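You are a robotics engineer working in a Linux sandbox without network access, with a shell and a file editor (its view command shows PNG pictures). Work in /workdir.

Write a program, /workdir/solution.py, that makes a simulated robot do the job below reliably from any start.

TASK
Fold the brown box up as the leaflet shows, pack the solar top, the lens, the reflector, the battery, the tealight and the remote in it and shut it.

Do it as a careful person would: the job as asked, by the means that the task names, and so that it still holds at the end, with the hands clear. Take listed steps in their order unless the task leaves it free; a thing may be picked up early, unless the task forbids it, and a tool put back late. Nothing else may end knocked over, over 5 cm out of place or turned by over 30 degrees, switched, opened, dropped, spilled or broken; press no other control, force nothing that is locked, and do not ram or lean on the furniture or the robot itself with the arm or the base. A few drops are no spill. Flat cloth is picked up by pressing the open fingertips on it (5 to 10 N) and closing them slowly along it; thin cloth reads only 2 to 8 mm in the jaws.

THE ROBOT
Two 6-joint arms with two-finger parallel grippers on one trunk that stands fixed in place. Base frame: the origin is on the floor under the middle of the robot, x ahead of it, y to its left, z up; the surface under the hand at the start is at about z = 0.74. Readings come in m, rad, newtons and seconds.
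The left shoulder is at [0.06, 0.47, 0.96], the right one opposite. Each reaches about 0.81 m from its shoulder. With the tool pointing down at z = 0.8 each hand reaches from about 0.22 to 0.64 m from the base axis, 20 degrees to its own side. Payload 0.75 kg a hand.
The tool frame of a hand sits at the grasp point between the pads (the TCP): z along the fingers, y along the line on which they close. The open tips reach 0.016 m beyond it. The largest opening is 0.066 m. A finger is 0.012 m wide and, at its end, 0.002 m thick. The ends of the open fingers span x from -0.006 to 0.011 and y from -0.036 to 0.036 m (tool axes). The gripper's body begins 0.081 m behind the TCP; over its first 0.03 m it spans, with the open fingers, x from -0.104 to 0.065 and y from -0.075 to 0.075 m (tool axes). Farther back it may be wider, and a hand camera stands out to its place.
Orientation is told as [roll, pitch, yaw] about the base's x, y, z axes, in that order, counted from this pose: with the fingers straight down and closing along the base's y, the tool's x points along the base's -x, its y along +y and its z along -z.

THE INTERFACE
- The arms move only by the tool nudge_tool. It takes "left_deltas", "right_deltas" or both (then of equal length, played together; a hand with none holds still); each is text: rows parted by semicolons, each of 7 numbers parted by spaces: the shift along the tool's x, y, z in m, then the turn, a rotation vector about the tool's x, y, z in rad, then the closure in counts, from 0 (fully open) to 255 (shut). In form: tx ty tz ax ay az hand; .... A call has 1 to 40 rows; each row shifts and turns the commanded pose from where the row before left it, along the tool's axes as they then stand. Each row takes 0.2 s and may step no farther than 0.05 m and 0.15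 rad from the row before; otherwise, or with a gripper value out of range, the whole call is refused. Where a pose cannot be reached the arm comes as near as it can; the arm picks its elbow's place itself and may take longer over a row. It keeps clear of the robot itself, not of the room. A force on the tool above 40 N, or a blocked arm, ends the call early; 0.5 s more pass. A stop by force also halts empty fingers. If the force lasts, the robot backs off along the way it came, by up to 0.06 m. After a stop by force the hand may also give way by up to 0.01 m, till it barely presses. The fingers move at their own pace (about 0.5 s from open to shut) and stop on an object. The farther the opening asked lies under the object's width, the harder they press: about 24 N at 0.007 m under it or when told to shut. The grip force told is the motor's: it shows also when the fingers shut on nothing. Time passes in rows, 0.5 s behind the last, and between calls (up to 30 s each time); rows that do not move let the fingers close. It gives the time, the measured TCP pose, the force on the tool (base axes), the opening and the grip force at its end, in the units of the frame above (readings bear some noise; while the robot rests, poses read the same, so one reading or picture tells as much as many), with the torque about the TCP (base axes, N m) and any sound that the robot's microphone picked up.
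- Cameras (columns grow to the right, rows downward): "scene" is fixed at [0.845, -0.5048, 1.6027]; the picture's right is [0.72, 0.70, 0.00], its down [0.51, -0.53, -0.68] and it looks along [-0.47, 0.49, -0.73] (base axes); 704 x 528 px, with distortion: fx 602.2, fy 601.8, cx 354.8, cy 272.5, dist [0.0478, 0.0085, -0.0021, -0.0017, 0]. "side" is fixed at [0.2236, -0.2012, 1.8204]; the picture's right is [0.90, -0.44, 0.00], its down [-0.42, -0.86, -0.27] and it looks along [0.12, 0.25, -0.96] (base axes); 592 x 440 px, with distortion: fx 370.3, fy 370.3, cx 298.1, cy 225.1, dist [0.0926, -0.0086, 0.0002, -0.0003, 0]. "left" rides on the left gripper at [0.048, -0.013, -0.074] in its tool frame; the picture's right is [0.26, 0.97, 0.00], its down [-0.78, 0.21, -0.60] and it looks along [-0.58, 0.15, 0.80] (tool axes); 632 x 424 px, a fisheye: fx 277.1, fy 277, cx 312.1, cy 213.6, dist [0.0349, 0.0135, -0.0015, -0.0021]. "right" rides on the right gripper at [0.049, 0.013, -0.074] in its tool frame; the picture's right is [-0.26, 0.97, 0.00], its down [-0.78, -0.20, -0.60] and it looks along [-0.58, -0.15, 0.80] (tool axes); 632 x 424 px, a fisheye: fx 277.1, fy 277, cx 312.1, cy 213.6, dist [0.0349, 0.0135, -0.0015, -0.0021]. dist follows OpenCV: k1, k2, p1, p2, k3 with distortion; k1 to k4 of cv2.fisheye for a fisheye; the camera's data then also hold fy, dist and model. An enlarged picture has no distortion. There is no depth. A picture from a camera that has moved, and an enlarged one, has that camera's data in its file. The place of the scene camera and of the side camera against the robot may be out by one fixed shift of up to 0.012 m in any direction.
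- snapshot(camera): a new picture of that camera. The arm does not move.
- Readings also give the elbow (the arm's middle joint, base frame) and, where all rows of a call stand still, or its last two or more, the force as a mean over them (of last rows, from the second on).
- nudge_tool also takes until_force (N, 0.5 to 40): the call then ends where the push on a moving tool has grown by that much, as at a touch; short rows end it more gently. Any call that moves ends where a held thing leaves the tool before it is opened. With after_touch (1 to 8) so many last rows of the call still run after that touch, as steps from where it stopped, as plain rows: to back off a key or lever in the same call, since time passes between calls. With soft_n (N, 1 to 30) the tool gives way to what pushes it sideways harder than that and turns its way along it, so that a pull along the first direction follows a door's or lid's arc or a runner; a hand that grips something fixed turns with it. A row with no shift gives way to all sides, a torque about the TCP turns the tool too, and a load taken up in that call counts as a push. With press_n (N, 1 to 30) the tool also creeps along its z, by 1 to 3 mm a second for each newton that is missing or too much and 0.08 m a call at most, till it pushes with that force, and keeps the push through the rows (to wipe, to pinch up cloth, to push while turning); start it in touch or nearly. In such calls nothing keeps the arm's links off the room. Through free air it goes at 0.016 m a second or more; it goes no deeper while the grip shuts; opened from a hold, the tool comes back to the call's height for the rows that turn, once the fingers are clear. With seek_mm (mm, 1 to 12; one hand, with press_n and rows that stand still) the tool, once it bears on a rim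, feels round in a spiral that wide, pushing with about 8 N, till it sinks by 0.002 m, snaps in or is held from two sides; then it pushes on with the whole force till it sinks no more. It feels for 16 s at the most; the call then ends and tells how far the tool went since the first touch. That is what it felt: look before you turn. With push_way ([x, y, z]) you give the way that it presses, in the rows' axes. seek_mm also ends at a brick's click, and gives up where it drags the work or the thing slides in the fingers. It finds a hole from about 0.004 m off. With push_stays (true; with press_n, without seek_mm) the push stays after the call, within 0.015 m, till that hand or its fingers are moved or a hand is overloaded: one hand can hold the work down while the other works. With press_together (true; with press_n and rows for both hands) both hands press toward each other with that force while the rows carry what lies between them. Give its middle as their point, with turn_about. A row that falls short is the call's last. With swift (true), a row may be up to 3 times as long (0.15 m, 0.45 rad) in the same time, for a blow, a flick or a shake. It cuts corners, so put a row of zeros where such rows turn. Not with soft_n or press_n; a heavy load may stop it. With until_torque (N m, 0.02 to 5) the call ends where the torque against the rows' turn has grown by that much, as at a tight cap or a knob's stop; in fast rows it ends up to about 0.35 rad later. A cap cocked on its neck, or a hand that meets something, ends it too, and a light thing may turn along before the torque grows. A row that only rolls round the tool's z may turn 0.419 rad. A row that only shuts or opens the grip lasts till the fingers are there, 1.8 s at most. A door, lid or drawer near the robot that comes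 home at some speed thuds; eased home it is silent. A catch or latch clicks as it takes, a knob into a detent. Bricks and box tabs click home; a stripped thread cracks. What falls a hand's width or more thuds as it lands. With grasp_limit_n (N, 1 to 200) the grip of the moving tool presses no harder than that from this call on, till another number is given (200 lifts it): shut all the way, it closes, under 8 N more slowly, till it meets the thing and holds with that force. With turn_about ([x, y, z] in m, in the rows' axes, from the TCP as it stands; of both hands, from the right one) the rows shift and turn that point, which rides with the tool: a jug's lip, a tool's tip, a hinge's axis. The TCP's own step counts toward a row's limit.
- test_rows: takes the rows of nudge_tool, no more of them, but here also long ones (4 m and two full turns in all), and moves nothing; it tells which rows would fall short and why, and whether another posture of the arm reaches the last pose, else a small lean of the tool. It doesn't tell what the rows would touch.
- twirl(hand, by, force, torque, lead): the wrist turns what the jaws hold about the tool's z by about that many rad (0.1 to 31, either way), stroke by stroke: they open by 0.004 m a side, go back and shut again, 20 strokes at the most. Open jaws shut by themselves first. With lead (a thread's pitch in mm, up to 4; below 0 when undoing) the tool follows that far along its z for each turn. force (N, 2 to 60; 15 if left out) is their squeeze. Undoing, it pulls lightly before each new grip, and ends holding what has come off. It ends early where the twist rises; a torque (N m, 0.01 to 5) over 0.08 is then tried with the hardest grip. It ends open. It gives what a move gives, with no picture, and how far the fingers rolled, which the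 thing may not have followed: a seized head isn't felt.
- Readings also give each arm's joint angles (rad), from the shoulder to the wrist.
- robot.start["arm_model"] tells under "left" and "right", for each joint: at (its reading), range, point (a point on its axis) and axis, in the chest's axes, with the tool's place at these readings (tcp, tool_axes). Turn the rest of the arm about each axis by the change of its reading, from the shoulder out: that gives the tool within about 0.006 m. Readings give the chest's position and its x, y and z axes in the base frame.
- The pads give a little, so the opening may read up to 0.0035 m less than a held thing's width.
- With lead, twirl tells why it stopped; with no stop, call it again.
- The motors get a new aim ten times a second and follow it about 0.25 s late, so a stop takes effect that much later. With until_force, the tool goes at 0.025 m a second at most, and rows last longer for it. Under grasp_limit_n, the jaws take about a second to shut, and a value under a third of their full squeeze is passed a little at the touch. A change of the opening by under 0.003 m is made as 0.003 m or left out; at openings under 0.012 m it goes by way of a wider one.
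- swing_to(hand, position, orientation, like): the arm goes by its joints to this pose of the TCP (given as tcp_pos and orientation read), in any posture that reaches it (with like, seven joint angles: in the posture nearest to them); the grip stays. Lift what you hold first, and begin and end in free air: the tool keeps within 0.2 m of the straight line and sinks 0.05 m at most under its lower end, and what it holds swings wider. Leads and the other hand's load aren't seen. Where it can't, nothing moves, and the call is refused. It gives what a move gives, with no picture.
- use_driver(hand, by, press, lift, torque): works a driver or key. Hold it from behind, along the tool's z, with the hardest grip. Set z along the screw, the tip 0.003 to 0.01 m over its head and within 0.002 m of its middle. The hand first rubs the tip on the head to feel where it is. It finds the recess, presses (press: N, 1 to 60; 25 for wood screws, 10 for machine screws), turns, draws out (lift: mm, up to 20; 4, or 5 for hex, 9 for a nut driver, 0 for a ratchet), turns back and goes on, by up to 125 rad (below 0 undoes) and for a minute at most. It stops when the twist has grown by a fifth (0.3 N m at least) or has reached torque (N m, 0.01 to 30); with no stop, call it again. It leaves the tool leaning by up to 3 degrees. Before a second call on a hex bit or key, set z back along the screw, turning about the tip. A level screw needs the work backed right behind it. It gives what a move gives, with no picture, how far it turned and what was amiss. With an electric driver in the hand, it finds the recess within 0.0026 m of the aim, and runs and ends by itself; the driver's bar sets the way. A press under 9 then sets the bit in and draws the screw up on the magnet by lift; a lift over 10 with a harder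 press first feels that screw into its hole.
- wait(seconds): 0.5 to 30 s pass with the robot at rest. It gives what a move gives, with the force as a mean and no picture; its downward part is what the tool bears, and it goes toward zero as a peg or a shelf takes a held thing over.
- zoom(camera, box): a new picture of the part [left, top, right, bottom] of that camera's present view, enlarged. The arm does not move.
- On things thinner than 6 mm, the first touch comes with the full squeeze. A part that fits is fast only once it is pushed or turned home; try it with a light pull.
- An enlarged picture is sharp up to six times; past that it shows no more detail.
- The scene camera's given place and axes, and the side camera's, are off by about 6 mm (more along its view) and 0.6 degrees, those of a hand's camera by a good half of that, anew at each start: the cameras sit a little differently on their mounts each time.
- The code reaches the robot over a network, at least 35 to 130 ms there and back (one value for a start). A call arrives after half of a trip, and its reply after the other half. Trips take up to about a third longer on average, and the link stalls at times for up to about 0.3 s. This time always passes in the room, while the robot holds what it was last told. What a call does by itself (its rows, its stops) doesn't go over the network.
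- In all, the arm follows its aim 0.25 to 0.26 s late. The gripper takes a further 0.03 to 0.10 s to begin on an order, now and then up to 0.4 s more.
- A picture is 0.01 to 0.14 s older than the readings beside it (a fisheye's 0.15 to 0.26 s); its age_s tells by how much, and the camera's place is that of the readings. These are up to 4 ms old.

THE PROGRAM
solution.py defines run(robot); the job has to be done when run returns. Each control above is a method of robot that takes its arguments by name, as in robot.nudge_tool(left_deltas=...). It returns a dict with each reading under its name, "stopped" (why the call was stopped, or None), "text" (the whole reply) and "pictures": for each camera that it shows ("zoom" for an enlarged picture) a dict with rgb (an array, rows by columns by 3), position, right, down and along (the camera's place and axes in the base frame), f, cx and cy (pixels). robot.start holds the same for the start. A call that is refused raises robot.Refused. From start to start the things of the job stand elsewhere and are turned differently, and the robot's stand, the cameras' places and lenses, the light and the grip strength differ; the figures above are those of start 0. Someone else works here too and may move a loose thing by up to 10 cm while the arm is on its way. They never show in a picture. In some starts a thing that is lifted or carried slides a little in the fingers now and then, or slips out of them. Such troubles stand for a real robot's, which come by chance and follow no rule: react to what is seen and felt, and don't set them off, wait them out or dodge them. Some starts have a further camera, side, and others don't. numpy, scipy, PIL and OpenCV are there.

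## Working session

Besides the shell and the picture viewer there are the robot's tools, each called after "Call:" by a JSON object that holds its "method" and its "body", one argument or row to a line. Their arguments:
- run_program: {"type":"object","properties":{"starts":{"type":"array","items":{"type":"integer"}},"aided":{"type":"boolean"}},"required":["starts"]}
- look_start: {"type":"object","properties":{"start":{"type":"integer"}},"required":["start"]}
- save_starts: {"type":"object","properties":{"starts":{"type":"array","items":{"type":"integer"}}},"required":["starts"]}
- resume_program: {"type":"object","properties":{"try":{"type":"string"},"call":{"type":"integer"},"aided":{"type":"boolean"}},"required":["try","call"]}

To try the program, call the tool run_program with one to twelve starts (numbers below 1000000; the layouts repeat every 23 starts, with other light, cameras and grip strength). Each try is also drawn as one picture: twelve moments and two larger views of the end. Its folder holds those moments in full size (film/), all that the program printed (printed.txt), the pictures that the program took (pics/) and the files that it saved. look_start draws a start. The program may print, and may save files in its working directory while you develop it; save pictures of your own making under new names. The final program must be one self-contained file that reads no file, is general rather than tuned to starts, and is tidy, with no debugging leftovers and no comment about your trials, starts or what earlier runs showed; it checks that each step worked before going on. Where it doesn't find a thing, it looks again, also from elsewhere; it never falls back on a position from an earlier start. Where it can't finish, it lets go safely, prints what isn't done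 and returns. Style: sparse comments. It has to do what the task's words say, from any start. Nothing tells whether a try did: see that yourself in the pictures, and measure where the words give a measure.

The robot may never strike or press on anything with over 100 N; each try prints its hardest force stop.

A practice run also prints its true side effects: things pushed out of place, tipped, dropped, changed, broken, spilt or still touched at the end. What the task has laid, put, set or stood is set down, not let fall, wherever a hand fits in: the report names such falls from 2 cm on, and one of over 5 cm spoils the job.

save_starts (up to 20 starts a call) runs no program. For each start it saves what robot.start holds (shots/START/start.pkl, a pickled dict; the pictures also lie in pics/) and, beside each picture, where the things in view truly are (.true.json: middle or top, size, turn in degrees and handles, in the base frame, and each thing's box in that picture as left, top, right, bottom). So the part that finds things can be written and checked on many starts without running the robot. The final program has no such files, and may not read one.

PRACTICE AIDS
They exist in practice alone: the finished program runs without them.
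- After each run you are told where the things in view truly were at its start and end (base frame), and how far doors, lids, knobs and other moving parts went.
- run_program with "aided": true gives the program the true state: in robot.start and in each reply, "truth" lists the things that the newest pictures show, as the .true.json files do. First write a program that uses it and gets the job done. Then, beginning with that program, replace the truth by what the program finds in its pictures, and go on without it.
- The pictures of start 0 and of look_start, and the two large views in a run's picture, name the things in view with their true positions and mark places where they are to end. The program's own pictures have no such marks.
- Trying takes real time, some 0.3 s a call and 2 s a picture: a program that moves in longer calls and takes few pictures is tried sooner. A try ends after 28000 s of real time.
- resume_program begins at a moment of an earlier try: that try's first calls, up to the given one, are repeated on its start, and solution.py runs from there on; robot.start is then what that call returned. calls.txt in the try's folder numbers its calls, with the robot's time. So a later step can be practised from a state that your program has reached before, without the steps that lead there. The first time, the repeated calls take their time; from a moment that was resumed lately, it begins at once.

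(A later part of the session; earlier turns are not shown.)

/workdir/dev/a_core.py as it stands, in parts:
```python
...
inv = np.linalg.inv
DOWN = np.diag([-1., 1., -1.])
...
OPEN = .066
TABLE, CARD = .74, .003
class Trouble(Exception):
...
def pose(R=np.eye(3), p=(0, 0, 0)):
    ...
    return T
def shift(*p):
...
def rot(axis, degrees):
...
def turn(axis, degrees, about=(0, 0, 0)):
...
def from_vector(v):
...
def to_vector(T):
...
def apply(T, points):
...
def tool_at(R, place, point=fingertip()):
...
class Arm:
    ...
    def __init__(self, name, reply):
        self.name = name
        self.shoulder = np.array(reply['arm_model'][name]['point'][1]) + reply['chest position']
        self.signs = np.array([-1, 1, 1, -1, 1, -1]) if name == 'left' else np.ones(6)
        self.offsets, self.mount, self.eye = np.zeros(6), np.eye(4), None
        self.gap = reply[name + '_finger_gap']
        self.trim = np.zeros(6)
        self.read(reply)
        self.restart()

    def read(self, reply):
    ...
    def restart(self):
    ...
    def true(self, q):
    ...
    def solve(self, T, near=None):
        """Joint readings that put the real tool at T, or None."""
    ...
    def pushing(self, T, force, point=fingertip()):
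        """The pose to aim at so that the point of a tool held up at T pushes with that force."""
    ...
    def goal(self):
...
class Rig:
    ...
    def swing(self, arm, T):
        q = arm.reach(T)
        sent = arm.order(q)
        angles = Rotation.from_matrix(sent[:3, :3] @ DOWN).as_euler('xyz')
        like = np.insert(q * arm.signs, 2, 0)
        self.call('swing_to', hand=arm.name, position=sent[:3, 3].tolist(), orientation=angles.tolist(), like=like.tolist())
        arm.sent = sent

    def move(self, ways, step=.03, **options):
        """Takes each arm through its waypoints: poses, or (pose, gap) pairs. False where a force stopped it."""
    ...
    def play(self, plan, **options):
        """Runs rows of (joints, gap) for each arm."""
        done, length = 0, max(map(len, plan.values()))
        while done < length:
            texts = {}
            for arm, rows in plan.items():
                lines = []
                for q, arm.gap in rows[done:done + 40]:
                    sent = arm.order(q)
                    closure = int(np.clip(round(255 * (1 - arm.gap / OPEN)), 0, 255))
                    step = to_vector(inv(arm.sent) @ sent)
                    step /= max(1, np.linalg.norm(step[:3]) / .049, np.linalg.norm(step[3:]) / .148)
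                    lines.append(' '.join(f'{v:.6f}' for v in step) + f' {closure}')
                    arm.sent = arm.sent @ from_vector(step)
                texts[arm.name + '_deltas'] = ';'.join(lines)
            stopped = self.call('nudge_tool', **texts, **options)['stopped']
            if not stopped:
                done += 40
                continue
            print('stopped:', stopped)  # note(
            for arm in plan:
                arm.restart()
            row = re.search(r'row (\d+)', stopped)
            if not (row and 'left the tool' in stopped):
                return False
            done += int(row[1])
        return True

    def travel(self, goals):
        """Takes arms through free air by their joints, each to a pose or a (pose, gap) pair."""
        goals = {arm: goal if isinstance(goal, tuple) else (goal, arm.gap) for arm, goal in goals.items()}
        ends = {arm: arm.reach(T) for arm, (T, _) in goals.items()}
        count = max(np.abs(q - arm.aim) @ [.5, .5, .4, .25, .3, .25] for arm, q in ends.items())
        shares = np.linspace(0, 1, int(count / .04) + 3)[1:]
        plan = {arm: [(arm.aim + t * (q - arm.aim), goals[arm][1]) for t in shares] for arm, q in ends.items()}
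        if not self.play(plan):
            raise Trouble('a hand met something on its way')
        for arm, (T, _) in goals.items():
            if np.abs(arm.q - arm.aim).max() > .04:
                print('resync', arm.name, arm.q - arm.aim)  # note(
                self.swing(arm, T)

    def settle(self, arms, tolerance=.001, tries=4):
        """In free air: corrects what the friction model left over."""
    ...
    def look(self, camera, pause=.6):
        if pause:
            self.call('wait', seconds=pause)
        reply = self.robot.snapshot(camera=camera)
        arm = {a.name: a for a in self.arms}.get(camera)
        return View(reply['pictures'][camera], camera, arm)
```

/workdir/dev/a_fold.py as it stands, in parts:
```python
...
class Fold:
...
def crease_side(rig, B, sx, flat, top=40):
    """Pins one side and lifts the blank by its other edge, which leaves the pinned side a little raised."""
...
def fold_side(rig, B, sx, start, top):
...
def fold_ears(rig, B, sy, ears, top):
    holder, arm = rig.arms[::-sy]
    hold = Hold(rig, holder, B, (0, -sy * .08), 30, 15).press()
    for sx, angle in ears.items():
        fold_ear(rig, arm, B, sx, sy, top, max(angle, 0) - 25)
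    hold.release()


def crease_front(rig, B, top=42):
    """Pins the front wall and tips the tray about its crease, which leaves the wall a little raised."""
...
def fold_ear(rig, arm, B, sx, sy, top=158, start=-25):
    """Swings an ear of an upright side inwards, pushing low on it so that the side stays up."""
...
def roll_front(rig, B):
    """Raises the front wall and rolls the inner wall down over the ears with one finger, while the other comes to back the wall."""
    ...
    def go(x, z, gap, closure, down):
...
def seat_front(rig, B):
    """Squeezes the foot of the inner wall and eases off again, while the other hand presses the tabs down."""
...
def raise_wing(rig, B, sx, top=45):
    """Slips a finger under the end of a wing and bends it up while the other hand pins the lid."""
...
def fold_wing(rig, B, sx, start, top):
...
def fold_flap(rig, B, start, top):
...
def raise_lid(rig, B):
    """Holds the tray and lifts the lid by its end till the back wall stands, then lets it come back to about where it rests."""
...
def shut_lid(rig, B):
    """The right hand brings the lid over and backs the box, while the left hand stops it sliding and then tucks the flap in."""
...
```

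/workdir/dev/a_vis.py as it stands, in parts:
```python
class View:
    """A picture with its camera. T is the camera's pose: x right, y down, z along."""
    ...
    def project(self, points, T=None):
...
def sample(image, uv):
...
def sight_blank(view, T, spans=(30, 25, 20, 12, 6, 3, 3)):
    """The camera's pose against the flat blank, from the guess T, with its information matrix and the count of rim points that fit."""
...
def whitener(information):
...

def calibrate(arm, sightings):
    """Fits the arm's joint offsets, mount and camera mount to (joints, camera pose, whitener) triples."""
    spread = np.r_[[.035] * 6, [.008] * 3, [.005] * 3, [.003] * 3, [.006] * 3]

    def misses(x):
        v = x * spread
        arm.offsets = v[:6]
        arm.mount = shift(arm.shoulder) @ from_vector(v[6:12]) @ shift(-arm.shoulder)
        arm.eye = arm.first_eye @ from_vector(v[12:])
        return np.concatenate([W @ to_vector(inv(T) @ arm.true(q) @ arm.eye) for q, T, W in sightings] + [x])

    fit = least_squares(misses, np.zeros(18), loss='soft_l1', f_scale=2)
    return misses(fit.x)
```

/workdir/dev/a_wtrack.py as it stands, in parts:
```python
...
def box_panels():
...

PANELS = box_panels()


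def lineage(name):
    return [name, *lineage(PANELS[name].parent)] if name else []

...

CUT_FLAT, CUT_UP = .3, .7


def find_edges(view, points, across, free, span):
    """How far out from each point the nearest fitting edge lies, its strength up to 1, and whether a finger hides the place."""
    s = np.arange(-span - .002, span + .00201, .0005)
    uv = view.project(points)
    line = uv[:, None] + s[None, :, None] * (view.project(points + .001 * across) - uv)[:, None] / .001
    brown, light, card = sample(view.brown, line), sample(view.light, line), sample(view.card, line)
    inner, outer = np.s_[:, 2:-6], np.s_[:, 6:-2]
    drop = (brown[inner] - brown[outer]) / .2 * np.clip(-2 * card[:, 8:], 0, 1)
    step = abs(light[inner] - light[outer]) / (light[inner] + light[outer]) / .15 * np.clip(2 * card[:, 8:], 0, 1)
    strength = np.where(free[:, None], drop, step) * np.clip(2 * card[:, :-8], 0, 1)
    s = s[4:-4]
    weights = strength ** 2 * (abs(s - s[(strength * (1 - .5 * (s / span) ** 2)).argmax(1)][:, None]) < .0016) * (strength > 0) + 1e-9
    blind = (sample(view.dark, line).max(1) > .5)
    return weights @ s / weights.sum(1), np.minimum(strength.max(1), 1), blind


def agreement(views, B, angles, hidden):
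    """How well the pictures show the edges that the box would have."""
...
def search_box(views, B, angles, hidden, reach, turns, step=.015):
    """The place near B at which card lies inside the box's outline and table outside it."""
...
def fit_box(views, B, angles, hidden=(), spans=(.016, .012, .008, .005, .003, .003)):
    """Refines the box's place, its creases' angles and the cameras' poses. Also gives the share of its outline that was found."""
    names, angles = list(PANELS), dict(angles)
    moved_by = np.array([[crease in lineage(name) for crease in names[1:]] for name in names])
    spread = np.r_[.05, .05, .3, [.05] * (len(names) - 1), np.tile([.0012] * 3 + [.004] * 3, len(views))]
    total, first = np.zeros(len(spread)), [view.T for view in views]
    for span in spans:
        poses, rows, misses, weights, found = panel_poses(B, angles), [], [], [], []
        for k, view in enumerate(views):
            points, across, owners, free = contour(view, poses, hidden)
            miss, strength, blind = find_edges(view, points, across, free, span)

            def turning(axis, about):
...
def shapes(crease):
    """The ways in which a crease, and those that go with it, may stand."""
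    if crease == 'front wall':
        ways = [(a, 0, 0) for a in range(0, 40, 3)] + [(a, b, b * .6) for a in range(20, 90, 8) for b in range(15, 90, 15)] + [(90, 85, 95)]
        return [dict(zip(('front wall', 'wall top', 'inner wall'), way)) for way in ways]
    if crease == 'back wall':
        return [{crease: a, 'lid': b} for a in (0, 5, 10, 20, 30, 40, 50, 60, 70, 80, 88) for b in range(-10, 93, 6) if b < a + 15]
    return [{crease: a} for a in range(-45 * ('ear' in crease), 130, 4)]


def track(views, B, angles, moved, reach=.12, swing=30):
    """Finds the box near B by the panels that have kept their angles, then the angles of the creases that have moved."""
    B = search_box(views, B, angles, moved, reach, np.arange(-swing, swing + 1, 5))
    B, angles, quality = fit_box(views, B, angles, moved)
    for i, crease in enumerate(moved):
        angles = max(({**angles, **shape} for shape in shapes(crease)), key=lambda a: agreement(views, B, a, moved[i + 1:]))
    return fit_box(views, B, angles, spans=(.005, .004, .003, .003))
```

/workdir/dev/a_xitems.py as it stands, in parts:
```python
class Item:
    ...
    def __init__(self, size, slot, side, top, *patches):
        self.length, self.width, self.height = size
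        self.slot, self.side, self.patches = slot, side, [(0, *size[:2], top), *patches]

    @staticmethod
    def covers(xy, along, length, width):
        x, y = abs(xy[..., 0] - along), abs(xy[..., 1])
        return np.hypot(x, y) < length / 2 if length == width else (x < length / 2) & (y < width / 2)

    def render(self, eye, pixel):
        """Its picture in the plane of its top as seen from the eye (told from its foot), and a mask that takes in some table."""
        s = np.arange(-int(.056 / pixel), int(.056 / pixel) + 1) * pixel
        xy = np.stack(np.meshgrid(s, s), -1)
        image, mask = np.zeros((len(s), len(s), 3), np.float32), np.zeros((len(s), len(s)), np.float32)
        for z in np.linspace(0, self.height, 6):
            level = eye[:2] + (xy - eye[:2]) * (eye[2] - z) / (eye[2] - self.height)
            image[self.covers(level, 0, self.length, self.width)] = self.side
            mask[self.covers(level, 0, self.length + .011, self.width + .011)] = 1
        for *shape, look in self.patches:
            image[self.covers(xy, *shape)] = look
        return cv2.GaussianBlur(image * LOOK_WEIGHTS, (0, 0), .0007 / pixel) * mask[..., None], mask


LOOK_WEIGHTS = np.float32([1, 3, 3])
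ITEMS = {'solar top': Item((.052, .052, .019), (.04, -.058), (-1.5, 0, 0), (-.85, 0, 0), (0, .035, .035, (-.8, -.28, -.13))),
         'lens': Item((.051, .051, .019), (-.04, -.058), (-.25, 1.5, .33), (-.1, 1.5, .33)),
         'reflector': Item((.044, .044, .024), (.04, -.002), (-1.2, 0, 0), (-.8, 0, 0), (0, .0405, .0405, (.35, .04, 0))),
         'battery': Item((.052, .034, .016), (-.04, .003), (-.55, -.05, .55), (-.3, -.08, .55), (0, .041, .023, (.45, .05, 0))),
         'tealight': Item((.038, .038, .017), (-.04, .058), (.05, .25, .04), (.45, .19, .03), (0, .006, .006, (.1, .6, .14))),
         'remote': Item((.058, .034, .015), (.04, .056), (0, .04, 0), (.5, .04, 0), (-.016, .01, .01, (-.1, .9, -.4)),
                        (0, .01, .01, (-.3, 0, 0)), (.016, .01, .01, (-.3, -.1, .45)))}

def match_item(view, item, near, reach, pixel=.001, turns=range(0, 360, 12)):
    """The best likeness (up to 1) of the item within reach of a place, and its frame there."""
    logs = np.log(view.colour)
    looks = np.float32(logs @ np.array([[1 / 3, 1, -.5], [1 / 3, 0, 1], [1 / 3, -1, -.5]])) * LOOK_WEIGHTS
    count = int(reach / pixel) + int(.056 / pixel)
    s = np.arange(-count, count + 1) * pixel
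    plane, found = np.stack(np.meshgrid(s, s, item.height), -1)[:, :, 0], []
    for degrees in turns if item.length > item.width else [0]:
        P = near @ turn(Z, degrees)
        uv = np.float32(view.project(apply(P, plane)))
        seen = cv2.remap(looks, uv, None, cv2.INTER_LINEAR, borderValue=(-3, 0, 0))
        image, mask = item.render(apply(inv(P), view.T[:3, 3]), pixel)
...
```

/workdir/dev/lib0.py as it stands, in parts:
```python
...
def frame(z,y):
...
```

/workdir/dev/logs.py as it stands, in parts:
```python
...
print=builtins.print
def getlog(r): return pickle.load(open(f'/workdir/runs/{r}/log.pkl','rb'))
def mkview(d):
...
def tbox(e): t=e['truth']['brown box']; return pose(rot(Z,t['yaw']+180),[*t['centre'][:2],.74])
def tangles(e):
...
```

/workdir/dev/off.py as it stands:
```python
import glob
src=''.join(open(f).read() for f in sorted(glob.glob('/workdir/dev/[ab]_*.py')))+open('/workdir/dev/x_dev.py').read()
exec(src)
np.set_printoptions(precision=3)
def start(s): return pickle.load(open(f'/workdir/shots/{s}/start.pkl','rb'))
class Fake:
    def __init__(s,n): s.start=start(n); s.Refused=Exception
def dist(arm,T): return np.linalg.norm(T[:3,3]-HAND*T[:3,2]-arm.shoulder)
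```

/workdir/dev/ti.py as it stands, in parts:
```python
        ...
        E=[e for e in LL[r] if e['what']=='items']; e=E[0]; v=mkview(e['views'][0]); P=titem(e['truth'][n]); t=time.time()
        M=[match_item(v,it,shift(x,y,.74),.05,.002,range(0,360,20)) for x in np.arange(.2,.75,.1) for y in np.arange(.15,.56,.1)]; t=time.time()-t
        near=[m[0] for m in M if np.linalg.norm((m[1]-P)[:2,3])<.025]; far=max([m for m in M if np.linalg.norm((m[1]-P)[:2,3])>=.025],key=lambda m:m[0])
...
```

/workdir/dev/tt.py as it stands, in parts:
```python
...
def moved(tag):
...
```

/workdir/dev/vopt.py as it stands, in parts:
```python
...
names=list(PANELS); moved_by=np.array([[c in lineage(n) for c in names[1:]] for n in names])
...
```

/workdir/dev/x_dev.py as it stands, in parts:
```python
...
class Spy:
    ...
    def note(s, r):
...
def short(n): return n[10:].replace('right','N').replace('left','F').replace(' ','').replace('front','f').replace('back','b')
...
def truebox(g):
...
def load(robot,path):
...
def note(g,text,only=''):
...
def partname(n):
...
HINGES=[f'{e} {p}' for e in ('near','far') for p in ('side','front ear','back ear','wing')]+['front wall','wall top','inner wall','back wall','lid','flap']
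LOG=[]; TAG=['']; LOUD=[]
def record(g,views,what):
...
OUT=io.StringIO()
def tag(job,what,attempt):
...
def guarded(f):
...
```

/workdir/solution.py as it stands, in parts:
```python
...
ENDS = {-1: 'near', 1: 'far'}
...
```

View /tmp/a.png

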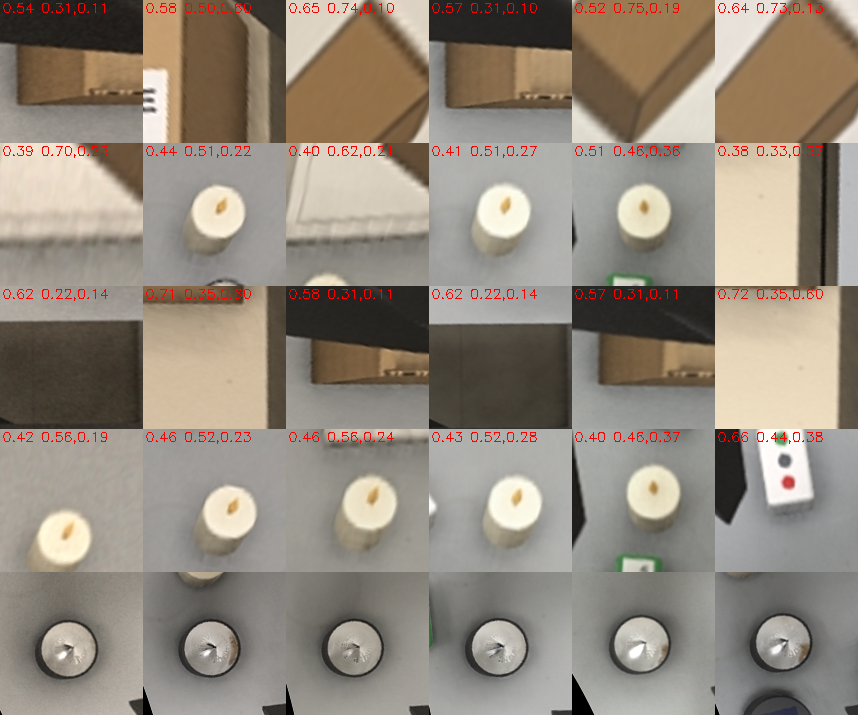

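```bash
cd /workdir/dev; python3 - <<'E'
s=open('a_xitems.py').read()
i=s.index('    def render'); j=s.index('LOOK_WEIGHTS =')
s=s[:i]+'''    def render(self, eye, pixel, ground):
        """Its picture in the plane of its top as seen from the eye (told from its foot), and a mask that takes in some ground."""
        s = np.arange(-int(.056 / pixel), int(.056 / pixel) + 1) * pixel
        xy = np.stack(np.meshgrid(s, s), -1)
        image, mask = np.full((len(s), len(s), 3), ground, np.float32), np.zeros((len(s), len(s)), np.float32)
        for z in np.linspace(0, self.height, 6):
            level = eye[:2] + (xy - eye[:2]) * (eye[2] - z) / (eye[2] - self.height)
            image[self.covers(level, 0, self.length, self.width)] = self.side
            mask[self.covers(level, 0, self.length + .011, self.width + .011)] = 1
        for *shape, look in self.patches:
            image[self.covers(xy, *shape)] = look
        return cv2.GaussianBlur(image * LOOK_WEIGHTS, (0, 0), .0007 / pixel), mask / mask.sum()


'''+s[j:]
i=s.index('def match_item')
s=s[:i]+'''def match_item(view, item, near, reach, pixel=.001, ground=(0, 0, 0)):
    """The best likeness (up to 1) of the item within reach of a place, and its frame there."""
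    looks = np.float32(np.log(view.colour) @ [[1 / 3, 1, -.5], [1 / 3, 0, 1], [1 / 3, -1, -.5]]) * LOOK_WEIGHTS
    count = int(reach / pixel) + int(.056 / pixel)
    s = np.arange(-count, count + 1) * pixel
    plane = np.stack(np.meshgrid(s, s, item.height), -1)[:, :, 0]

    def mean(image, weights):
        return cv2.matchTemplate(np.ascontiguousarray(image), weights, cv2.TM_CCORR)

    def match(degrees):
        P = near @ turn(Z, degrees)
        seen = cv2.remap(looks, np.float32(view.project(apply(P, plane))), None, cv2.INTER_LINEAR, borderValue=(-3, 0, 0))
        image, mask = item.render(apply(inv(P), view.T[:3, 3]), pixel, ground)
        level, levels = np.tensordot(mask, image, 2), np.dstack([mean(seen[..., k], mask) for k in range(3)])
        image, off = np.float32(image - level), levels - level
        off[..., 0] = np.minimum(off[..., 0] + .8, 0)
        spread = mean((seen ** 2).sum(2), mask) - (levels ** 2).sum(2) + np.tensordot(mask, image ** 2, 2).sum()
        _, best, _, place = cv2.minMaxLoc(2 * mean(seen, image * mask[..., None]) / (spread + (off ** 2).sum(2)))
        return best, degrees, P @ shift(np.subtract(place, int(reach / pixel)) * pixel, 0)

    found = max(map(match, range(0, 360, 20) if item.length > item.width else [0]))
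    if item.length > item.width:
        found = max([found, *(match(found[1] + degrees) for degrees in (-8, -4, 4, 8))])
    return found[0], found[2]
'''
open('a_xitems.py','w').write(s)
s=open('ti.py').read().replace(',range(0,360,20))',')'); open('ti.py','w').write(s)
E
python3 ti.py
cat > /tmp/v10.py <<'E'
exec(open('/workdir/dev/logs.py').read())
R=['050_start0','052_start14','053_start8','053_start15','053_start17','053_start20']
def titem(t): return pose(rot(Z,t['yaw']),[*t['centre'][:2],.743])
for r in R:
    L=getlog(r); e=[e for e in L if e['what']=='survey' and e['tag']=='remote'][0]; v=mkview(e['views'][0]); B=tbox(e); out=[]
    for n,it in ITEMS.items():
        s,P=match_item(v,it,B@shift(0,0,CARD),.085,.002,(-.35,.55,.0)); t=e['truth'][n]
        out.append(f"{n[:4]} {s:.2f} {1000*np.linalg.norm(P[:2,3]-t['centre'][:2]):.0f}")
    l=np.log(sample(v.colour[...,0],v.project(apply(B,[[0,y,0] for y in (-.2,-.1,.085)]))))
    C=np.log(np.stack([sample(v.colour[...,k],v.project(apply(B,[[0,y,0] for y in (-.09,.03)]))) for k in range(3)],-1))@[[1 / 3, 1, -.5], [1 / 3, 0, 1], [1 / 3, -1, -.5]]
    print(r,*out,np.round(C.ravel(),2))
    out=[]
    for n in ITEMS:
        e=[e for e in L if e['what']==n][2]; v=mkview(e['views'][0]); B=tbox(e); A={**tangles(e),**{k:90 for k in HINGES if 'side' in k or 'ear' in k.split() or k in('front wall','wall top','inner wall')}}
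        B1,A1,q=track([v],B@shift(.03,-.04,0),A,[],.09,10); d=to_vector(inv(B)@B1); out.append(f'{q:.2f}({1000*d[0]:.0f},{1000*d[1]:.0f},{np.degrees(d[5]):.0f})')
    print('   box from the put glance',*out)
E
python3 /tmp/v10.py
```

```text
solar top 0 0.87(-3,-1,0) 0.87(-2,-1,-0) 0.89(-1,-2,0) 0.88(-2,-1,-0) 0.88(2,-0,0) 0.89(1,0,0) 0.0s
solar top 1 0.66(-2,-2,0) 0.67(-2,-1,-0) 0.72(-1,-2,0) 0.70(-1,-4,-0) 0.39(2,1,-0) 0.36(1,-1,0) 0.0s
solar top overview 0.46/0.21 0.23/0.21 0.82/0.21 0.54/0.22 0.79/0.28 0.59/0.29 0.5s
lens 0 0.82(-3,-1,-0) 0.78(-3,0,-0) 0.81(-2,-1,0) 0.82(-3,-1,0) 0.78(2,1,-0) 0.79(1,1,-0) 0.0s
lens 1 0.77(-4,-1,-0) 0.73(-3,0,-0) 0.76(-3,-1,0) 0.80(-3,-1,0) 0.72(0,2,-0) 0.75(-0,1,-0) 0.0s
lens overview 0.82/0.17 0.83/0.10 0.72/0.13 0.84/0.18 0.76/0.15 0.64/0.17 0.5s
reflector 0 0.73(-2,1,-0) 0.59(-2,1,-0) 0.69(-1,1,-0) 0.73(-1,-0,-0) 0.66(1,0,-0) 0.69(3,1,-0) 0.0s
reflector 1 0.46(-1,0,-0) 0.38(6,35,-0) 0.41(-1,1,-0) 0.40(-1,1,-0) 0.42(-2,42,-0) 0.43(2,2,-0) 0.0s
reflector overview 0.71/0.38 0.71/0.41 0.72/0.38 0.71/0.39 0.68/0.49 0.68/0.36 0.4s
battery 0 0.82(-7,-0,0) 0.83(-5,0,-0) 0.83(-2,0,-0) 0.83(-3,-0,-0) 0.84(2,1,0) 0.82(0,1,180) 0.5s
battery 1 0.70(-5,-0,180) 0.64(-4,-0,-0) 0.69(-2,-0,4) 0.68(-3,-1,-0) 0.70(2,1,180) 0.73(2,-1,-0) 0.4s
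battery overview 0.73/0.20 0.77/0.15 0.73/0.17 0.76/0.12 0.73/0.16 0.48/0.13 6.0s
tealight 0 0.85(0,2,0) 0.86(-2,1,0) 0.84(-2,2,0) 0.86(-3,1,-0) 0.88(2,-0,0) 0.86(3,1,0) 0.0s
tealight 1 0.75(0,0,0) 0.78(-2,1,0) 0.74(-2,1,0) 0.75(-3,-0,-0) 0.78(2,-0,0) 0.78(1,-0,0) 0.0s
tealight overview 0.67/0.36 0.77/0.35 0.70/0.36 0.66/0.33 0.79/0.25 0.73/0.35 0.7s
remote 0 0.93(-3,0,-0) 0.90(-4,3,0) 0.93(-3,1,0) 0.92(-4,0,-0) 0.94(2,1,0) 0.93(-0,1,-0) 0.4s
remote 1 0.86(-4,-0,-0) 0.81(-4,3,0) 0.86(-2,1,0) 0.89(-4,0,-0) 0.87(1,-0,0) 0.87(0,0,-0) 0.4s
remote overview 0.83/0.35 0.79/0.39 0.87/0.59 0.83/0.38 0.79/0.33 0.86/0.65 6.2s
050_start0 sola 0.80 2 lens 0.60 4 refl 0.58 54 batt 0.56 2 teal 0.58 1 remo 0.57 1 [-0.12  0.5   0.04 -0.24  0.43  0.04]
   box from the put glance 0.95(1,-4,0) 0.96(3,-2,-0) 0.96(1,-2,0) 0.77(5,-9,0) 0.96(0,-1,0) 0.97(0,-0,0)
052_start14 sola 0.81 4 lens 0.62 5 refl 0.56 50 batt 0.60 2 teal 0.58 3 remo 0.61 4 [-0.09  0.44  0.04 -0.21  0.44  0.05]
   box from the put glance 0.93(-0,-1,0) 0.96(2,-0,-0) 0.97(0,-1,0) 0.73(3,-5,1) 0.96(-1,-1,0) 0.71(-0,-1,0)
053_start8 sola 0.80 2 lens 0.61 5 refl 0.58 53 batt 0.66 3 teal 0.60 1 remo 0.61 1 [-0.21  0.71  0.07 -0.24  0.43  0.05]
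   box from the put glance 0.97(1,-1,0) 0.96(2,-0,-0) 0.96(-0,1,0) 0.88(3,-18,0) 0.96(0,-2,0) 0.97(0,-1,0)
053_start15 sola 0.81 2 lens 0.58 3 refl 0.58 54 batt 0.62 2 teal 0.59 3 remo 0.62 3 [-0.15  0.45  0.05 -0.25  0.43  0.05]
   box from the put glance 0.95(1,-3,1) 0.94(2,-2,1) 0.97(-1,-2,1) 0.88(2,-19,1) 0.96(1,-2,1) 0.97(-0,-1,1)
053_start17 sola 0.41 199 lens 0.57 4 refl 0.43 10 batt 0.59 3 teal 0.68 2 remo 0.69 1 [-0.2   0.79  0.08 -0.25  0.43  0.05]
   box from the put glance 0.90(-2,-1,0) 0.95(-1,1,-0) 0.96(-1,-1,0) 0.86(1,-16,0) 0.97(-2,-1,0) 0.95(-2,-1,0)
053_start20 sola 0.39 190 lens 0.57 3 refl 0.52 7 batt 0.59 3 teal 0.57 3 remo 0.61 2 [-0.12  0.48  0.04 -0.21  0.42  0.04]
   box from the put glance 0.57(2,-2,-0) 0.96(5,0,-1) 0.96(2,-1,-0) 0.70(7,-11,1) 0.99(1,-1,-1) 0.98(2,0,-0)
```

```bash
cd /workdir/dev; cp -r /workdir/dev /workdir/bak/dev_0830 2>/dev/null
python3 - <<'E'
s=open('a_vis.py').read()
i=s.index('def calibrate')
s=s[:i]+'''def calibrate(arms, sightings, B, guess):
    """Fits the blank's place and each arm's joint offsets, mount and camera mount to (arm, joints, camera pose, whitener) sightings."""
    spread = np.r_[[.035] * 6, [.008] * 3, [.005] * 3, [.003] * 3, [.006] * 3]

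    def place(x):
        return B @ shift(.03 * x[:2], 0) @ turn(Z, 4 * x[2])

    def misses(x):
        for arm, v in zip(arms, x[3:].reshape(2, -1) * spread):
            arm.offsets = v[:6]
            arm.mount = shift(arm.shoulder) @ from_vector(v[6:12]) @ shift(-arm.shoulder)
            arm.eye = arm.first_eye @ from_vector(v[12:])
        blank = place(x)
        return np.concatenate([W @ to_vector(inv(blank @ T) @ arm.true(q) @ arm.eye) for arm, q, T, W in sightings] + [x])

    x = least_squares(misses, guess, loss='soft_l1', f_scale=2, ftol=1e-4).x
    return x, place(x), np.sqrt(np.mean(misses(x)[:-len(x)] ** 2))
'''
open('a_vis.py','w').write(s)

s=open('a_core.py').read()
s=s.replace("""        self.trim = np.zeros(6)
        self.read(reply)""","""        self.trim, self.astray = np.zeros(6), False
        self.read(reply)""")
s=s.replace("""            for arm in plan:
                arm.restart()
""","""            for arm in plan:
                arm.restart()
            for arm in self.arms:
                arm.astray = True
""")
s=s.replace("""        arm.sent = sent

    def move""","""        arm.sent, arm.astray = sent, False

    def move""")
s=s.replace("            if np.abs(arm.q - arm.aim).max() > .04:","            if arm.astray or np.abs(arm.q - arm.aim).max() > .04:")
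s=s.replace("""        reply = self.robot.snapshot(camera=camera)
        arm = {a.name: a for a in self.arms}.get(camera)
        return View(reply['pictures'][camera], camera, arm)""","""        return self.view(self.robot.snapshot(camera=camera), camera)

    def view(self, reply, camera):
        return View(reply['pictures'][camera], camera, {arm.name: arm for arm in self.arms}.get(camera))""")
open('a_core.py','w').write(s)

s=open('a_wtrack.py').read()
s=s.replace("""    spread = np.r_[.05, .05, .3, [.05] * (len(names) - 1), np.tile""","""    spread = np.r_[.05, .05, .3, [.001 if name in FRONT[1:] else .05 for name in names[1:]], np.tile""")
s=s.replace("""PANELS = box_panels()
""","""PANELS = box_panels()
FLAT = {name: 0 for name in PANELS if name != 'base'}
FRONT = 'front wall', 'wall top', 'inner wall'
CUT_FLAT, CUT_UP = .3, .7
""").replace("""CUT_FLAT, CUT_UP = .3, .7


def find_edges""","def find_edges")
s=s.replace("[(90, 85, 95)]","[(90, 88, 92)]").replace("zip(('front wall', 'wall top', 'inner wall'), way)","zip(FRONT, way)")
i=s.index('def track')
s=s[:i]+'''def track(views, B, angles, moved, doubtful=()):
    """Finds the box near B by the panels that have kept their angles, then the angles of the creases that have moved or may have."""
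    B = search_box(views, B, angles, moved, .12, range(-30, 31, 5))
    B, angles, _ = fit_box(views, B, angles, moved)
    for i, crease in enumerate([*moved, *doubtful]):
        options = [{**angles, **shape} for shape in [{}] + shapes(crease)]
        angles = max(options, key=lambda option: agreement(views, B, option, moved[i + 1:]))
    return fit_box(views, B, angles, spans=(.005, .004, .003, .003))
'''
open('a_wtrack.py','w').write(s)
E
cat > /tmp/v11.py <<'E'
exec(open('/workdir/dev/logs.py').read())
import json,time
for s in range(23):
    TR={}
    for f in glob.glob(f'/workdir/shots/{s}/pics/*.true.json'):
        for t in json.load(open(f))['things']: TR[t['name']]=t
    t=TR['brown box']; T=pose(rot(Z,t['yaw']+180),[*t['centre'][:2],.74])
    g=Rig(Fake(s)); out=[]
    V={c:g.view(g.robot.start,c) for c in g.robot.start['pictures']}
    for cams in ['scene'],['left','right'],['scene','left','right']:
        t0=time.time(); B=search_box([V[c] for c in cams],shift(.45,0,TABLE),FLAT,(),.24,range(0,360,10),.02); d=to_vector(inv(T)@B)
        out.append(f'{1000*d[0]:.0f},{1000*d[1]:.0f},{np.degrees(d[5]):.0f}')
    print(s,*out,round(time.time()-t0,1),sep='\t')
E
python3 /tmp/v11.py
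```

```text
0	-18,-8,-3	-0,1,-3	-0,1,-3	3.1
1	8,-5,-2	8,-5,-2	8,-5,-2	3.1
2	14,10,6	14,10,6	14,10,6	2.7
3	-14,-15,-3	6,-16,-3	-14,-15,-3	2.6
4	8,10,-3	-12,8,-3	-12,8,-3	2.8
5	-21,12,3	-12,-27,3	-17,-8,3	2.7
6	3,-31,4	11,-13,4	3,-31,4	3.0
7	8,11,-1	-12,-9,-1	8,11,-1	3.0
8	3,-10,-5	3,-10,5	3,-10,5	3.2
9	3,-5,-1	-10,-31,-1	3,-5,-1	3.2
10	-5,5,3	-25,7,3	-5,5,3	2.9
11	1,-0,-0	1,-0,-0	1,-0,-0	2.7
12	4,-1,-0	17,-44,-0	7,19,-0	2.7
13	-2,4,-4	8,-22,6	6,23,-4	3.3
14	-4,-17,-4	-6,3,-4	-4,-17,-4	2.7
15	-6,-8,-5	-11,11,5	-6,-8,5	3.3
16	9,-35,-2	3,5,-2	9,-35,-2	2.9
17	-9,-18,4	18,-9,4	18,-9,-6	2.7
18	-7,-11,4	12,-17,4	12,-17,4	2.7
19	5,-39,0	-18,41,0	-5,-21,0	2.6
20	22,-21,3	3,-25,-7	22,-21,3	2.6
21	20,8,-3	11,-31,-3	20,8,-3	3.1
22	-8,-6,3	-8,-6,3	-8,-6,3	3.2
```

```bash
cd /workdir/dev; cat > a_ypack.py <<'E'


def hand_points(gap):
    """Points on the outside of the fingers, the rail and the cameras, in the tool's frame."""
    fingers = [(x, side * (gap / 2 + y), .016 - .065 * t) for t in np.linspace(0, 1, 8) for side in (-1, 1)
               for x in (.001 - .028 * t, .006, .011 + .018 * t) for y in (.008 * t, .002 + .025 * t)]
    body = [(x, side * y, z) for side in (-1, 1) for x, y, z in ((.02, .076, -.072), (-.02, .076, -.072), (.065, .027, -.074), (-.104, .026, -.085))]
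    return np.array(fingers + body)


def clearance(points, obstacles):
    """The least distance of the points from (frame, length, width, height) blocks, which are round where as long as wide."""
    least = 1
    for P, length, width, height in obstacles:
        x, y, z = apply(inv(P), points).T
        aside = np.hypot(x, y) - length / 2 if length == width else np.maximum(abs(x) - length / 2, abs(y) - width / 2)
        least = min(least, np.maximum(aside, z - height).min())
    return least


def tray_walls(B):
    return [(B @ shift(x, y, 0), length, width, .054) for x, y, length, width in
            ((.1015, 0, .006, .213), (-.1015, 0, .006, .213), (0, .103, .203, .01), (0, -.103, .203, .006))]


def plan_grasp(arm, item, P, Q, obstacles):
    """The poses that take the item at P and set it down at Q (frames under the item, x along it)."""
    points, found = hand_points(item.opening), []
    for lean in 15, 5, 22, 30, 38:
        held = tool_at(rot(Y, lean) @ rot(Z, 180) @ DOWN, [0, 0, .0075])
        for spin in range(0, 360, 180 if item.length > item.width else 15):
            take, put = P @ turn(Z, spin) @ held, Q @ held
            joints = [arm.solve(shift(0, 0, z) @ T) for T in (take, put) for z in (-.01, .08)]
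            if all(q is not None and q[1] < 1.1 for q in joints):
                x, _, z = (apply(take, points) - P[:3, 3]).T
                tight = sum(max(.006 - clearance(apply(T, points), obstacles), 0) for T in (take, put))
                overhang = max((x - .5 * z).max() - .02, 0) * (P[0, 3] > .5)
                twist = np.abs(joints[0] - joints[2])[3:].max() + np.abs(joints[0] - arm.aim)[3:].max()
                found.append((abs(lean - 15) + 6 * twist + 3000 * tight + 1000 * overhang, take, put))
    if not found:
        raise Trouble('a thing lies out of reach')
    return min(found, key=lambda grasp: grasp[0])[1:]


def hover_over(rig, arm, take, gap):
    T = take @ shift(0, 0, -.03)
    way = to_vector(inv(arm.goal) @ T)
    if np.linalg.norm(way[:3]) > .02 or np.linalg.norm(way[3:]) > .2:
        if arm.goal[2, 3] < TABLE + .09:
            rig.move({arm: [shift(0, 0, .05) @ arm.goal]})
        rig.travel({arm: (shift(0, 0, .06) @ T, OPEN)})
    rig.move({arm: [(T, gap)]}, step=.02)
    rig.settle([arm], .002)


def grasp(rig, arm, item, take):
    """Goes down and shuts the fingers. True where the item is between them."""
    rig.move({arm: [(take @ shift(0, 0, -.025), item.opening), take]}, step=.01)
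    if (arm.now - take)[2, 3] < .008:
        rig.settle([arm], .002, 2)
        rig.move({arm: [(take, 0), take, take]})
        if item.fills(arm.opening):
            return True
    rig.move({arm: [(take, item.opening), take, shift(0, 0, .08) @ take]}, step=.02)
    return False


def bring(rig, arm, take, put, B):
    """Carries what the hand holds low over the table, and higher only over the tray."""
    way = [shift(0, 0, .04) @ take]
    before, after = (apply(inv(B), T[:3, 3])[1] for T in (take, put))
    if before > .19:
        way.append(shift(0, 0, .04) @ take @ from_vector(to_vector(inv(take) @ put) * (before - .175) / (before - after)))
    rig.move({arm: way + [shift(0, 0, .034) @ way[-1], shift(0, 0, .072) @ put]}, step=.02)


def set_down(rig, arm, item, put):
    """Lowers what the hand holds and lets it go. True where it was still there."""
    rig.move({arm: [shift(0, 0, .03) @ put]}, step=.015)
    rig.settle([arm], .002)
    rig.move({arm: [put, arm.pushing(put, -2 * Z)]}, step=.008)
    held = item.fills(arm.opening)
    rig.move({arm: [(put, item.width + .007), put, put, shift(0, 0, .08) @ put]}, step=.015)
    return held
E
python3 - <<'E'
s=open('/workdir/dev/a_xitems.py').read()
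s=s.replace("""        self.slot, self.side, self.patches = slot, side, [(0, *size[:2], top), *patches]
""","""        self.slot, self.side, self.patches = slot, side, [(0, *size[:2], top), *patches]
        self.opening = min(self.width + .015, OPEN)

    def fills(self, gap):
        return abs(gap - self.width + .002) < .006
""")
for a,b in (('(.04, -.058)','(.04, -.062)'),('(-.04, -.058)','(-.04, -.062)'),('(.04, -.002)','(.04, -.006)'),('(-.04, .003)','(-.04, -.002)'),('(-.04, .058)','(-.04, .052)'),('(.04, .056)','(.04, .053)')): s=s.replace(a,b)
s=s.replace("LOOK_WEIGHTS = np.float32([1, 3, 3])","LOOK_WEIGHTS, CARD_LOOK = np.float32([1, 3, 3]), (-.25, .45, .04)")
open('/workdir/dev/a_xitems.py','w').write(s)
E
cat > b_job.py <<'E'


def viewpoint(x, y, height, heading, tilt):
    return pose(rot(Z, heading) @ rot(Y, -tilt) @ DOWN, (x, y, TABLE + height))


BOX_VIEWS = [(viewpoint(-.13, .11, .2, -70, 4), viewpoint(-.14, -.3, .2, 26, 15)),
             (viewpoint(-.14, .16, .29, -71, 14), viewpoint(-.14, -.33, .29, 25, 14))]
TABLE_VIEWS = [viewpoint(.4, .42, .24, -60, 15), viewpoint(.44, .19, .28, 35, 0), viewpoint(.44, .31, .28, 35, 0), viewpoint(.31, .2, .25, -80, -5)]
CALIBRATION = [(60, 25, 0, (.36, .1, .9)), (90, 45, 0, (.40, .02, .84)), (0, 30, 10, (.3, .05, .88)), (-30, 20, -10, (.3, 0, .92)),
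               (120, 35, 20, (.5, .1, .87)), (160, 30, 10, (.5, .12, .92)), (90, 10, -15, (.4, .12, .85)), (45, 10, 20, (.38, .08, .86))]


class Job:
    """The steps of the task, and what is known of the box (its frame B and its creases' angles) and of the things to pack."""

    def __init__(self, robot):
        self.rig, self.B, self.angles = Rig(robot), None, dict(FLAT)
        self.seen, self.packed, self.holding = {}, {}, None

    def find_blank(self):
        rig = self.rig
        views = [rig.view(rig.robot.start, camera) for camera in rig.robot.start['pictures']]
        self.B = search_box(views, shift(.45, 0, TABLE), FLAT, (), .24, range(0, 360, 10), .02)
        for _ in range(2):
            if self.calibrate():
                return self.survey()
        raise Trouble('the blank is not to be seen')

    def calibrate(self):
        """Looks at the flat blank from several poses, to learn where the hands and their cameras truly are."""
        rig, sightings, x, first, misfit = self.rig, [], np.zeros(39), self.B, np.inf
        aside = {arm: pose(DOWN, [.3, side * .42, TABLE + .26]) for arm, side in zip(rig.arms, (1, -1))}
        rig.travel({arm: (T, OPEN) for arm, T in aside.items()})
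        for arm, side in zip(rig.arms, (1, -1)):
            for i, (heading, lean, tilt, place) in enumerate(CALIBRATION):
                R = rot(X, -side * lean) @ rot(Y, -tilt) @ rot(Z, -side * heading) @ DOWN
                T = pose(R, np.multiply(place, [1, side, 1]) - [0, .1 * (side < 0), 0])
                rig.move({arm: [T]}) if i else rig.travel({arm: T})
                view = rig.look(arm.name)
                record(rig, [view], 'cal')  # note(
                seen = search_box([view], self.B, FLAT, (), .06, range(-12, 13, 3), .01) if i < 2 else self.B
                camera, information, count = sight_blank(view, inv(seen) @ view.T)
                if count > 40:
                    sightings.append((arm, view.q, camera, whitener(information)))
                    x, self.B, misfit = calibrate(rig.arms, sightings, first, x)
                print(arm.name, count, round(misfit, 2), 1000 * self.B[:2, 3])  # note(
            rig.move({arm: [aside[arm]]})
        return misfit < 2 and all(sum(sighting[0] is arm for sighting in sightings) > 4 for arm in rig.arms)

    def survey(self, moved=(), high=False):
        """Looks at the box with both hands' cameras, and again from elsewhere if it isn't as expected."""
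        rig, views = self.rig, []
        for stands in BOX_VIEWS[::-1 if high else 1]:
            middle = np.clip(self.B[:2, 3], [.37, -.13], [.48, .22])
            rig.travel({arm: (shift(middle, 0) @ T, arm.gap if self.holding else OPEN) for arm, T in zip(rig.arms, stands)})
            doubtful = [crease for crease in FLAT if crease not in (*FRONT[1:], 'lid')] if views else ()
            views += [rig.look('left'), rig.look('right', 0)]
            B, angles, quality = track(views, self.B, self.angles, moved, doubtful)
            report(self, views, B, angles, quality)  # note(
            if quality > .72 or high and quality > .5:
                break
        if quality < .5:
            raise Trouble('the box is not to be made out')
        self.B = B
        self.angles.update(angles)

    def until(self, what, done, act, moved=(), tries=3, needed=True):
        for attempt in range(tries):
            if done():
                return
            tag(self, what, attempt)  # note(
            act()
            self.survey(moved, 'back wall' in moved)
        if needed and not done():
            raise Trouble(what + ' did not work')

    def bring_box(self, x, y, move, distance, tries):
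        G = shift(x, y, TABLE)

        def there():
            off = to_vector(inv(G) @ self.B)
            return np.linalg.norm(off[:2]) < distance and abs(np.degrees(off[5])) < 3

        def act():
            move(self.rig, self.B, G)
            self.B = self.B @ from_vector(.9 * to_vector(inv(self.B) @ G))

        self.until('moving the box', there, act, tries=tries)

    def fold_sides(self):
        rig, angles = self.rig, self.angles
        self.bring_box(.395, -.09, drag, .008, 6)
        for sx in ENDS:
            side, other = f'{ENDS[sx]} side', f'{ENDS[-sx]} side'
            self.until(f'creasing the {side}', lambda: angles[side] > 4.5, lambda: crease_side(rig, self.B, sx, angles[other] < 4.5), [side], needed=False)
        for sx in 1, -1:
            side, ears = f'{ENDS[sx]} side', [f'{ENDS[sx]} {end} ear' for end in ('front', 'back')]
            self.until(f'folding the {side} up', lambda: angles[side] > 78, lambda: fold_side(rig, self.B, sx, max(angles[side], 9), 162), [side, *ears])

    def fold_ears(self):
        for sy, end in (1, 'front'), (-1, 'back'):
            ears = {sx: f'{ENDS[sx]} {end} ear' for sx in ENDS}

            def out():
                return {sx: self.angles[ear] for sx, ear in ears.items() if self.angles[ear] < 70}

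            self.until(f'folding the {end} ears in', lambda: not out(), lambda: fold_ears(self.rig, self.B, sy, out(), 158), list(ears.values()))

    def fold_front(self):
        rig, angles, wall = self.rig, self.angles, ['front wall']
        self.until('creasing the front wall', lambda: angles['front wall'] > 4, lambda: crease_front(rig, self.B), wall, needed=False)
        self.until('folding the front wall', lambda: angles['front wall'] > 80 and angles['wall top'] > 70, lambda: roll_front(rig, self.B), wall, 1)
        self.until('seating the tabs', lambda: rig.clicks >= 2, lambda: seat_front(rig, self.B), wall)

    def find(self, name):
        """Where an item lies: on the table, or else in the tray."""
        rig, arm = self.rig, self.rig.left
        for T in TABLE_VIEWS:
            if name in self.seen:
                return True
            rig.travel({arm: (T, OPEN)})
            view = rig.look('left')
            record(rig, [view], 'items')  # note(
            for other in set(ITEMS) - set(self.seen) - set(self.packed):
                matches = [match_item(view, ITEMS[other], shift(x, y, TABLE), .05, .002)
                           for x in np.arange(.25, .7, .1) for y in np.arange(.12, .55, .1)]
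                likeness, P = max([m for m in matches if np.abs(apply(inv(self.B), m[1][:3, 3])[:2]).max() > .12], key=lambda m: m[0])
                print('  sees', other, round(likeness, 2), P[:2, 3].round(3))  # note(
                if likeness > .54:
                    self.seen[other] = P
        if name not in self.seen:
            matches = [match_item(view, ITEMS[name], self.B @ shift(x, y, CARD), .015, .002, CARD_LOOK)
                       for x in np.arange(-.075, .08, .03) for y in np.arange(-.075, .08, .03)]
            free = [m for m in matches if all(np.linalg.norm((m[1] - Q)[:2, 3]) > .03 for Q in self.packed.values())]
            likeness, P = max(free, key=lambda m: m[0])
            if likeness > .45:
                self.seen[name] = P
        return name in self.seen

    def plan(self, name):
        item = ITEMS[name]
        others = [(P, ITEMS[n].length, ITEMS[n].width, ITEMS[n].height + .005) for n, P in {**self.seen, **self.packed}.items() if n != name]
        return plan_grasp(self.rig.left, item, self.seen[name], self.slot(name), others + tray_walls(self.B))

    def slot(self, name):
        return self.B @ pose(rot(Z, 90), (*ITEMS[name].slot, CARD))

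    def aim_at(self, name):
        """Brings the hand just over an item, looking till it is sure of its place. Gives the poses to take and put it, or None."""
        rig, arm = self.rig, self.rig.left
        take, put = self.plan(name)
        for _ in range(4):
            hover_over(rig, arm, take, OPEN)
            view, P = rig.look('left'), self.seen[name]
            record(rig, [view], name)  # note(
            likeness, P = match_item(view, ITEMS[name], P, .03, .001, CARD_LOOK if P[2, 3] > TABLE + CARD / 2 else (0, 0, 0))
            print('  close', name, round(likeness, 2), 1000 * (P - self.seen[name])[:2, 3])  # note(
            if likeness < .45:
                break
            self.seen[name] = P
            take, put = self.plan(name)
            off = to_vector(inv(arm.goal) @ take @ shift(0, 0, -.03))
            if np.linalg.norm(off[:3]) < .008 and np.linalg.norm(off[3:]) < .2:
                return take, put
        rig.move({arm: [shift(0, 0, .07) @ arm.goal]})

    def put_in(self, name):
        rig, arm, item = self.rig, self.rig.left, ITEMS[name]
        poses = self.find(name) and self.aim_at(name)
        self.seen.pop(name, None)
        if not poses or not grasp(rig, arm, item, poses[0]):
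            return
        take, put = poses
        self.holding = item, take
        bring(rig, arm, take, put, self.B)
        if item.fills(arm.opening):
            view = rig.look('left')
            B, _, quality = fit_box([view], self.B, self.angles, spans=(.008, .005, .003, .003))
            record(rig, [view], 'over'); print('  over', round(quality, 2), 1000 * (B - self.B)[:2, 3])  # note(
            if quality < .5 or np.linalg.norm((B - self.B)[:2, 3]) > .012:
                put = inv(self.B) @ put
                self.survey()
                put = self.B @ put
                rig.travel({arm: shift(0, 0, .09) @ put})
        if item.fills(arm.opening) and set_down(rig, arm, item, put):
            self.packed[name] = self.slot(name)
        else:
            self.seen.clear()
        self.holding = None
        report_item(self, name)  # note(

    def pack(self):
        self.bring_box(.39, .02, carry, .012, 3)
        for attempt in range(4):
            for name in ITEMS:
                for _ in range(2):
                    if name not in self.packed:
                        tag(self, name, attempt)  # note(
                        self.put_in(name)
        self.survey()
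        if len(self.packed) < len(ITEMS):
            raise Trouble('could not pack the ' + ' and the '.join(set(ITEMS) - set(self.packed)))

    def fold_lid(self):
        rig, angles = self.rig, self.angles
        self.bring_box(.398, .18, carry, .012, 3)
        for sx in 1, -1:
            wing = f'{ENDS[sx]} wing'
            self.until(f'creasing the {wing}', lambda: angles[wing] > 10, lambda: raise_wing(rig, self.B, sx), [wing])
            self.until(f'folding the {wing} in', lambda: angles[wing] > 92, lambda: fold_wing(rig, self.B, sx, angles[wing], 174), [wing])
        self.until('folding the flap in', lambda: angles['flap'] > 49, lambda: fold_flap(rig, self.B, angles['flap'], 106), ['flap'])

    def shut(self):
        def act():
            raise_lid(self.rig, self.B)
            shut_lid(self.rig, self.B)
            self.angles.update({'near wing': 90, 'far wing': 90, 'flap': 88})

        self.until('shutting the lid', lambda: self.angles['back wall'] + self.angles['lid'] > 174, act, ['back wall'], 1)

    def stand_clear(self):
        """Sets down what the left hand carries, and lifts both hands away open."""
        rig = self.rig
        if self.holding:
            item, take = self.holding
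            rig.move({rig.left: [shift(0, 0, .08) @ take]})
            set_down(rig, rig.left, item, take)
        for arm in rig.arms:
            T = arm.now
            rig.move({arm: [(T, max(arm.gap, .03)), T, T @ shift(0, 0, -max(TABLE + .17 - T[2, 3], 0))]}, step=.015)
E
python3 - <<'E'
s=open('/workdir/dev/x_dev.py').read()
s+='''
def report(job,views,B,angles,q):
    g=job.rig; record(g,views,'survey'); LOG[-1].update(B=B,angles=angles,B0=job.B,angles0=dict(job.angles))
    v=to_vector(inv(truebox(g))@B); T=job.__dict__.setdefault('truth',dict(FLAT)); old=dict(T); out=[]
    for n,t in g.robot.truth.items():
        if 'now' in t and n.startswith('brown box') and n in g.robot.fresh:
            k=partname(n); T[k]=t['now']
    for k in FLAT:
        if abs(T[k]-old[k])>4 or abs(angles[k]-job.angles[k])>5: out.append(f"{short('brown box '+k.replace('near','right').replace('far','left'))}={angles[k]:.0f}/{T[k]:.0f}")
    print(f' q{100*q:.0f} [{1000*v[0]:.0f} {1000*v[1]:.0f} {np.degrees(v[5]):.1f}]',*out,f'@{B[0,3]:.3f},{B[1,3]:.3f},{np.degrees(to_vector(B)[5]):.0f}',file=OUT)
def report_item(job,name):
    g=job.rig; t=g.robot.truth[name]; p=1000*(apply(inv(truebox(g)),t['centre'])-[*ITEMS[name].slot,0])
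    print(f"({p[0]:.0f} {p[1]:.0f} {p[2]:.0f}{' tilt %s'%t['tilt'] if t['tilt'] else ''}{'' if name in job.packed else ' LOST'}) ",end='',file=OUT)
'''
open('/workdir/dev/x_dev.py','w').write(s)
E
cat > x40.py <<'E'
def run(robot):
    def f():
        job=Job(Spy(robot))
        job.find_blank(); job.fold_sides(); job.fold_ears(); job.fold_front(); job.pack(); job.fold_lid(); job.shut()
    guarded(f)
E
python3 - <<'E'
s=open('/workdir/dev/a_fold.py').read()
s=s.replace("fold_ear(rig, arm, B, sx, sy, top, max(angle, 0) - 25)","fold_ear(rig, arm, B, sx, sy, top, min(angle - 15, max(angle, 0) - 25))")
open('/workdir/dev/a_fold.py','w').write(s)
E
```

```text
(no output)
```

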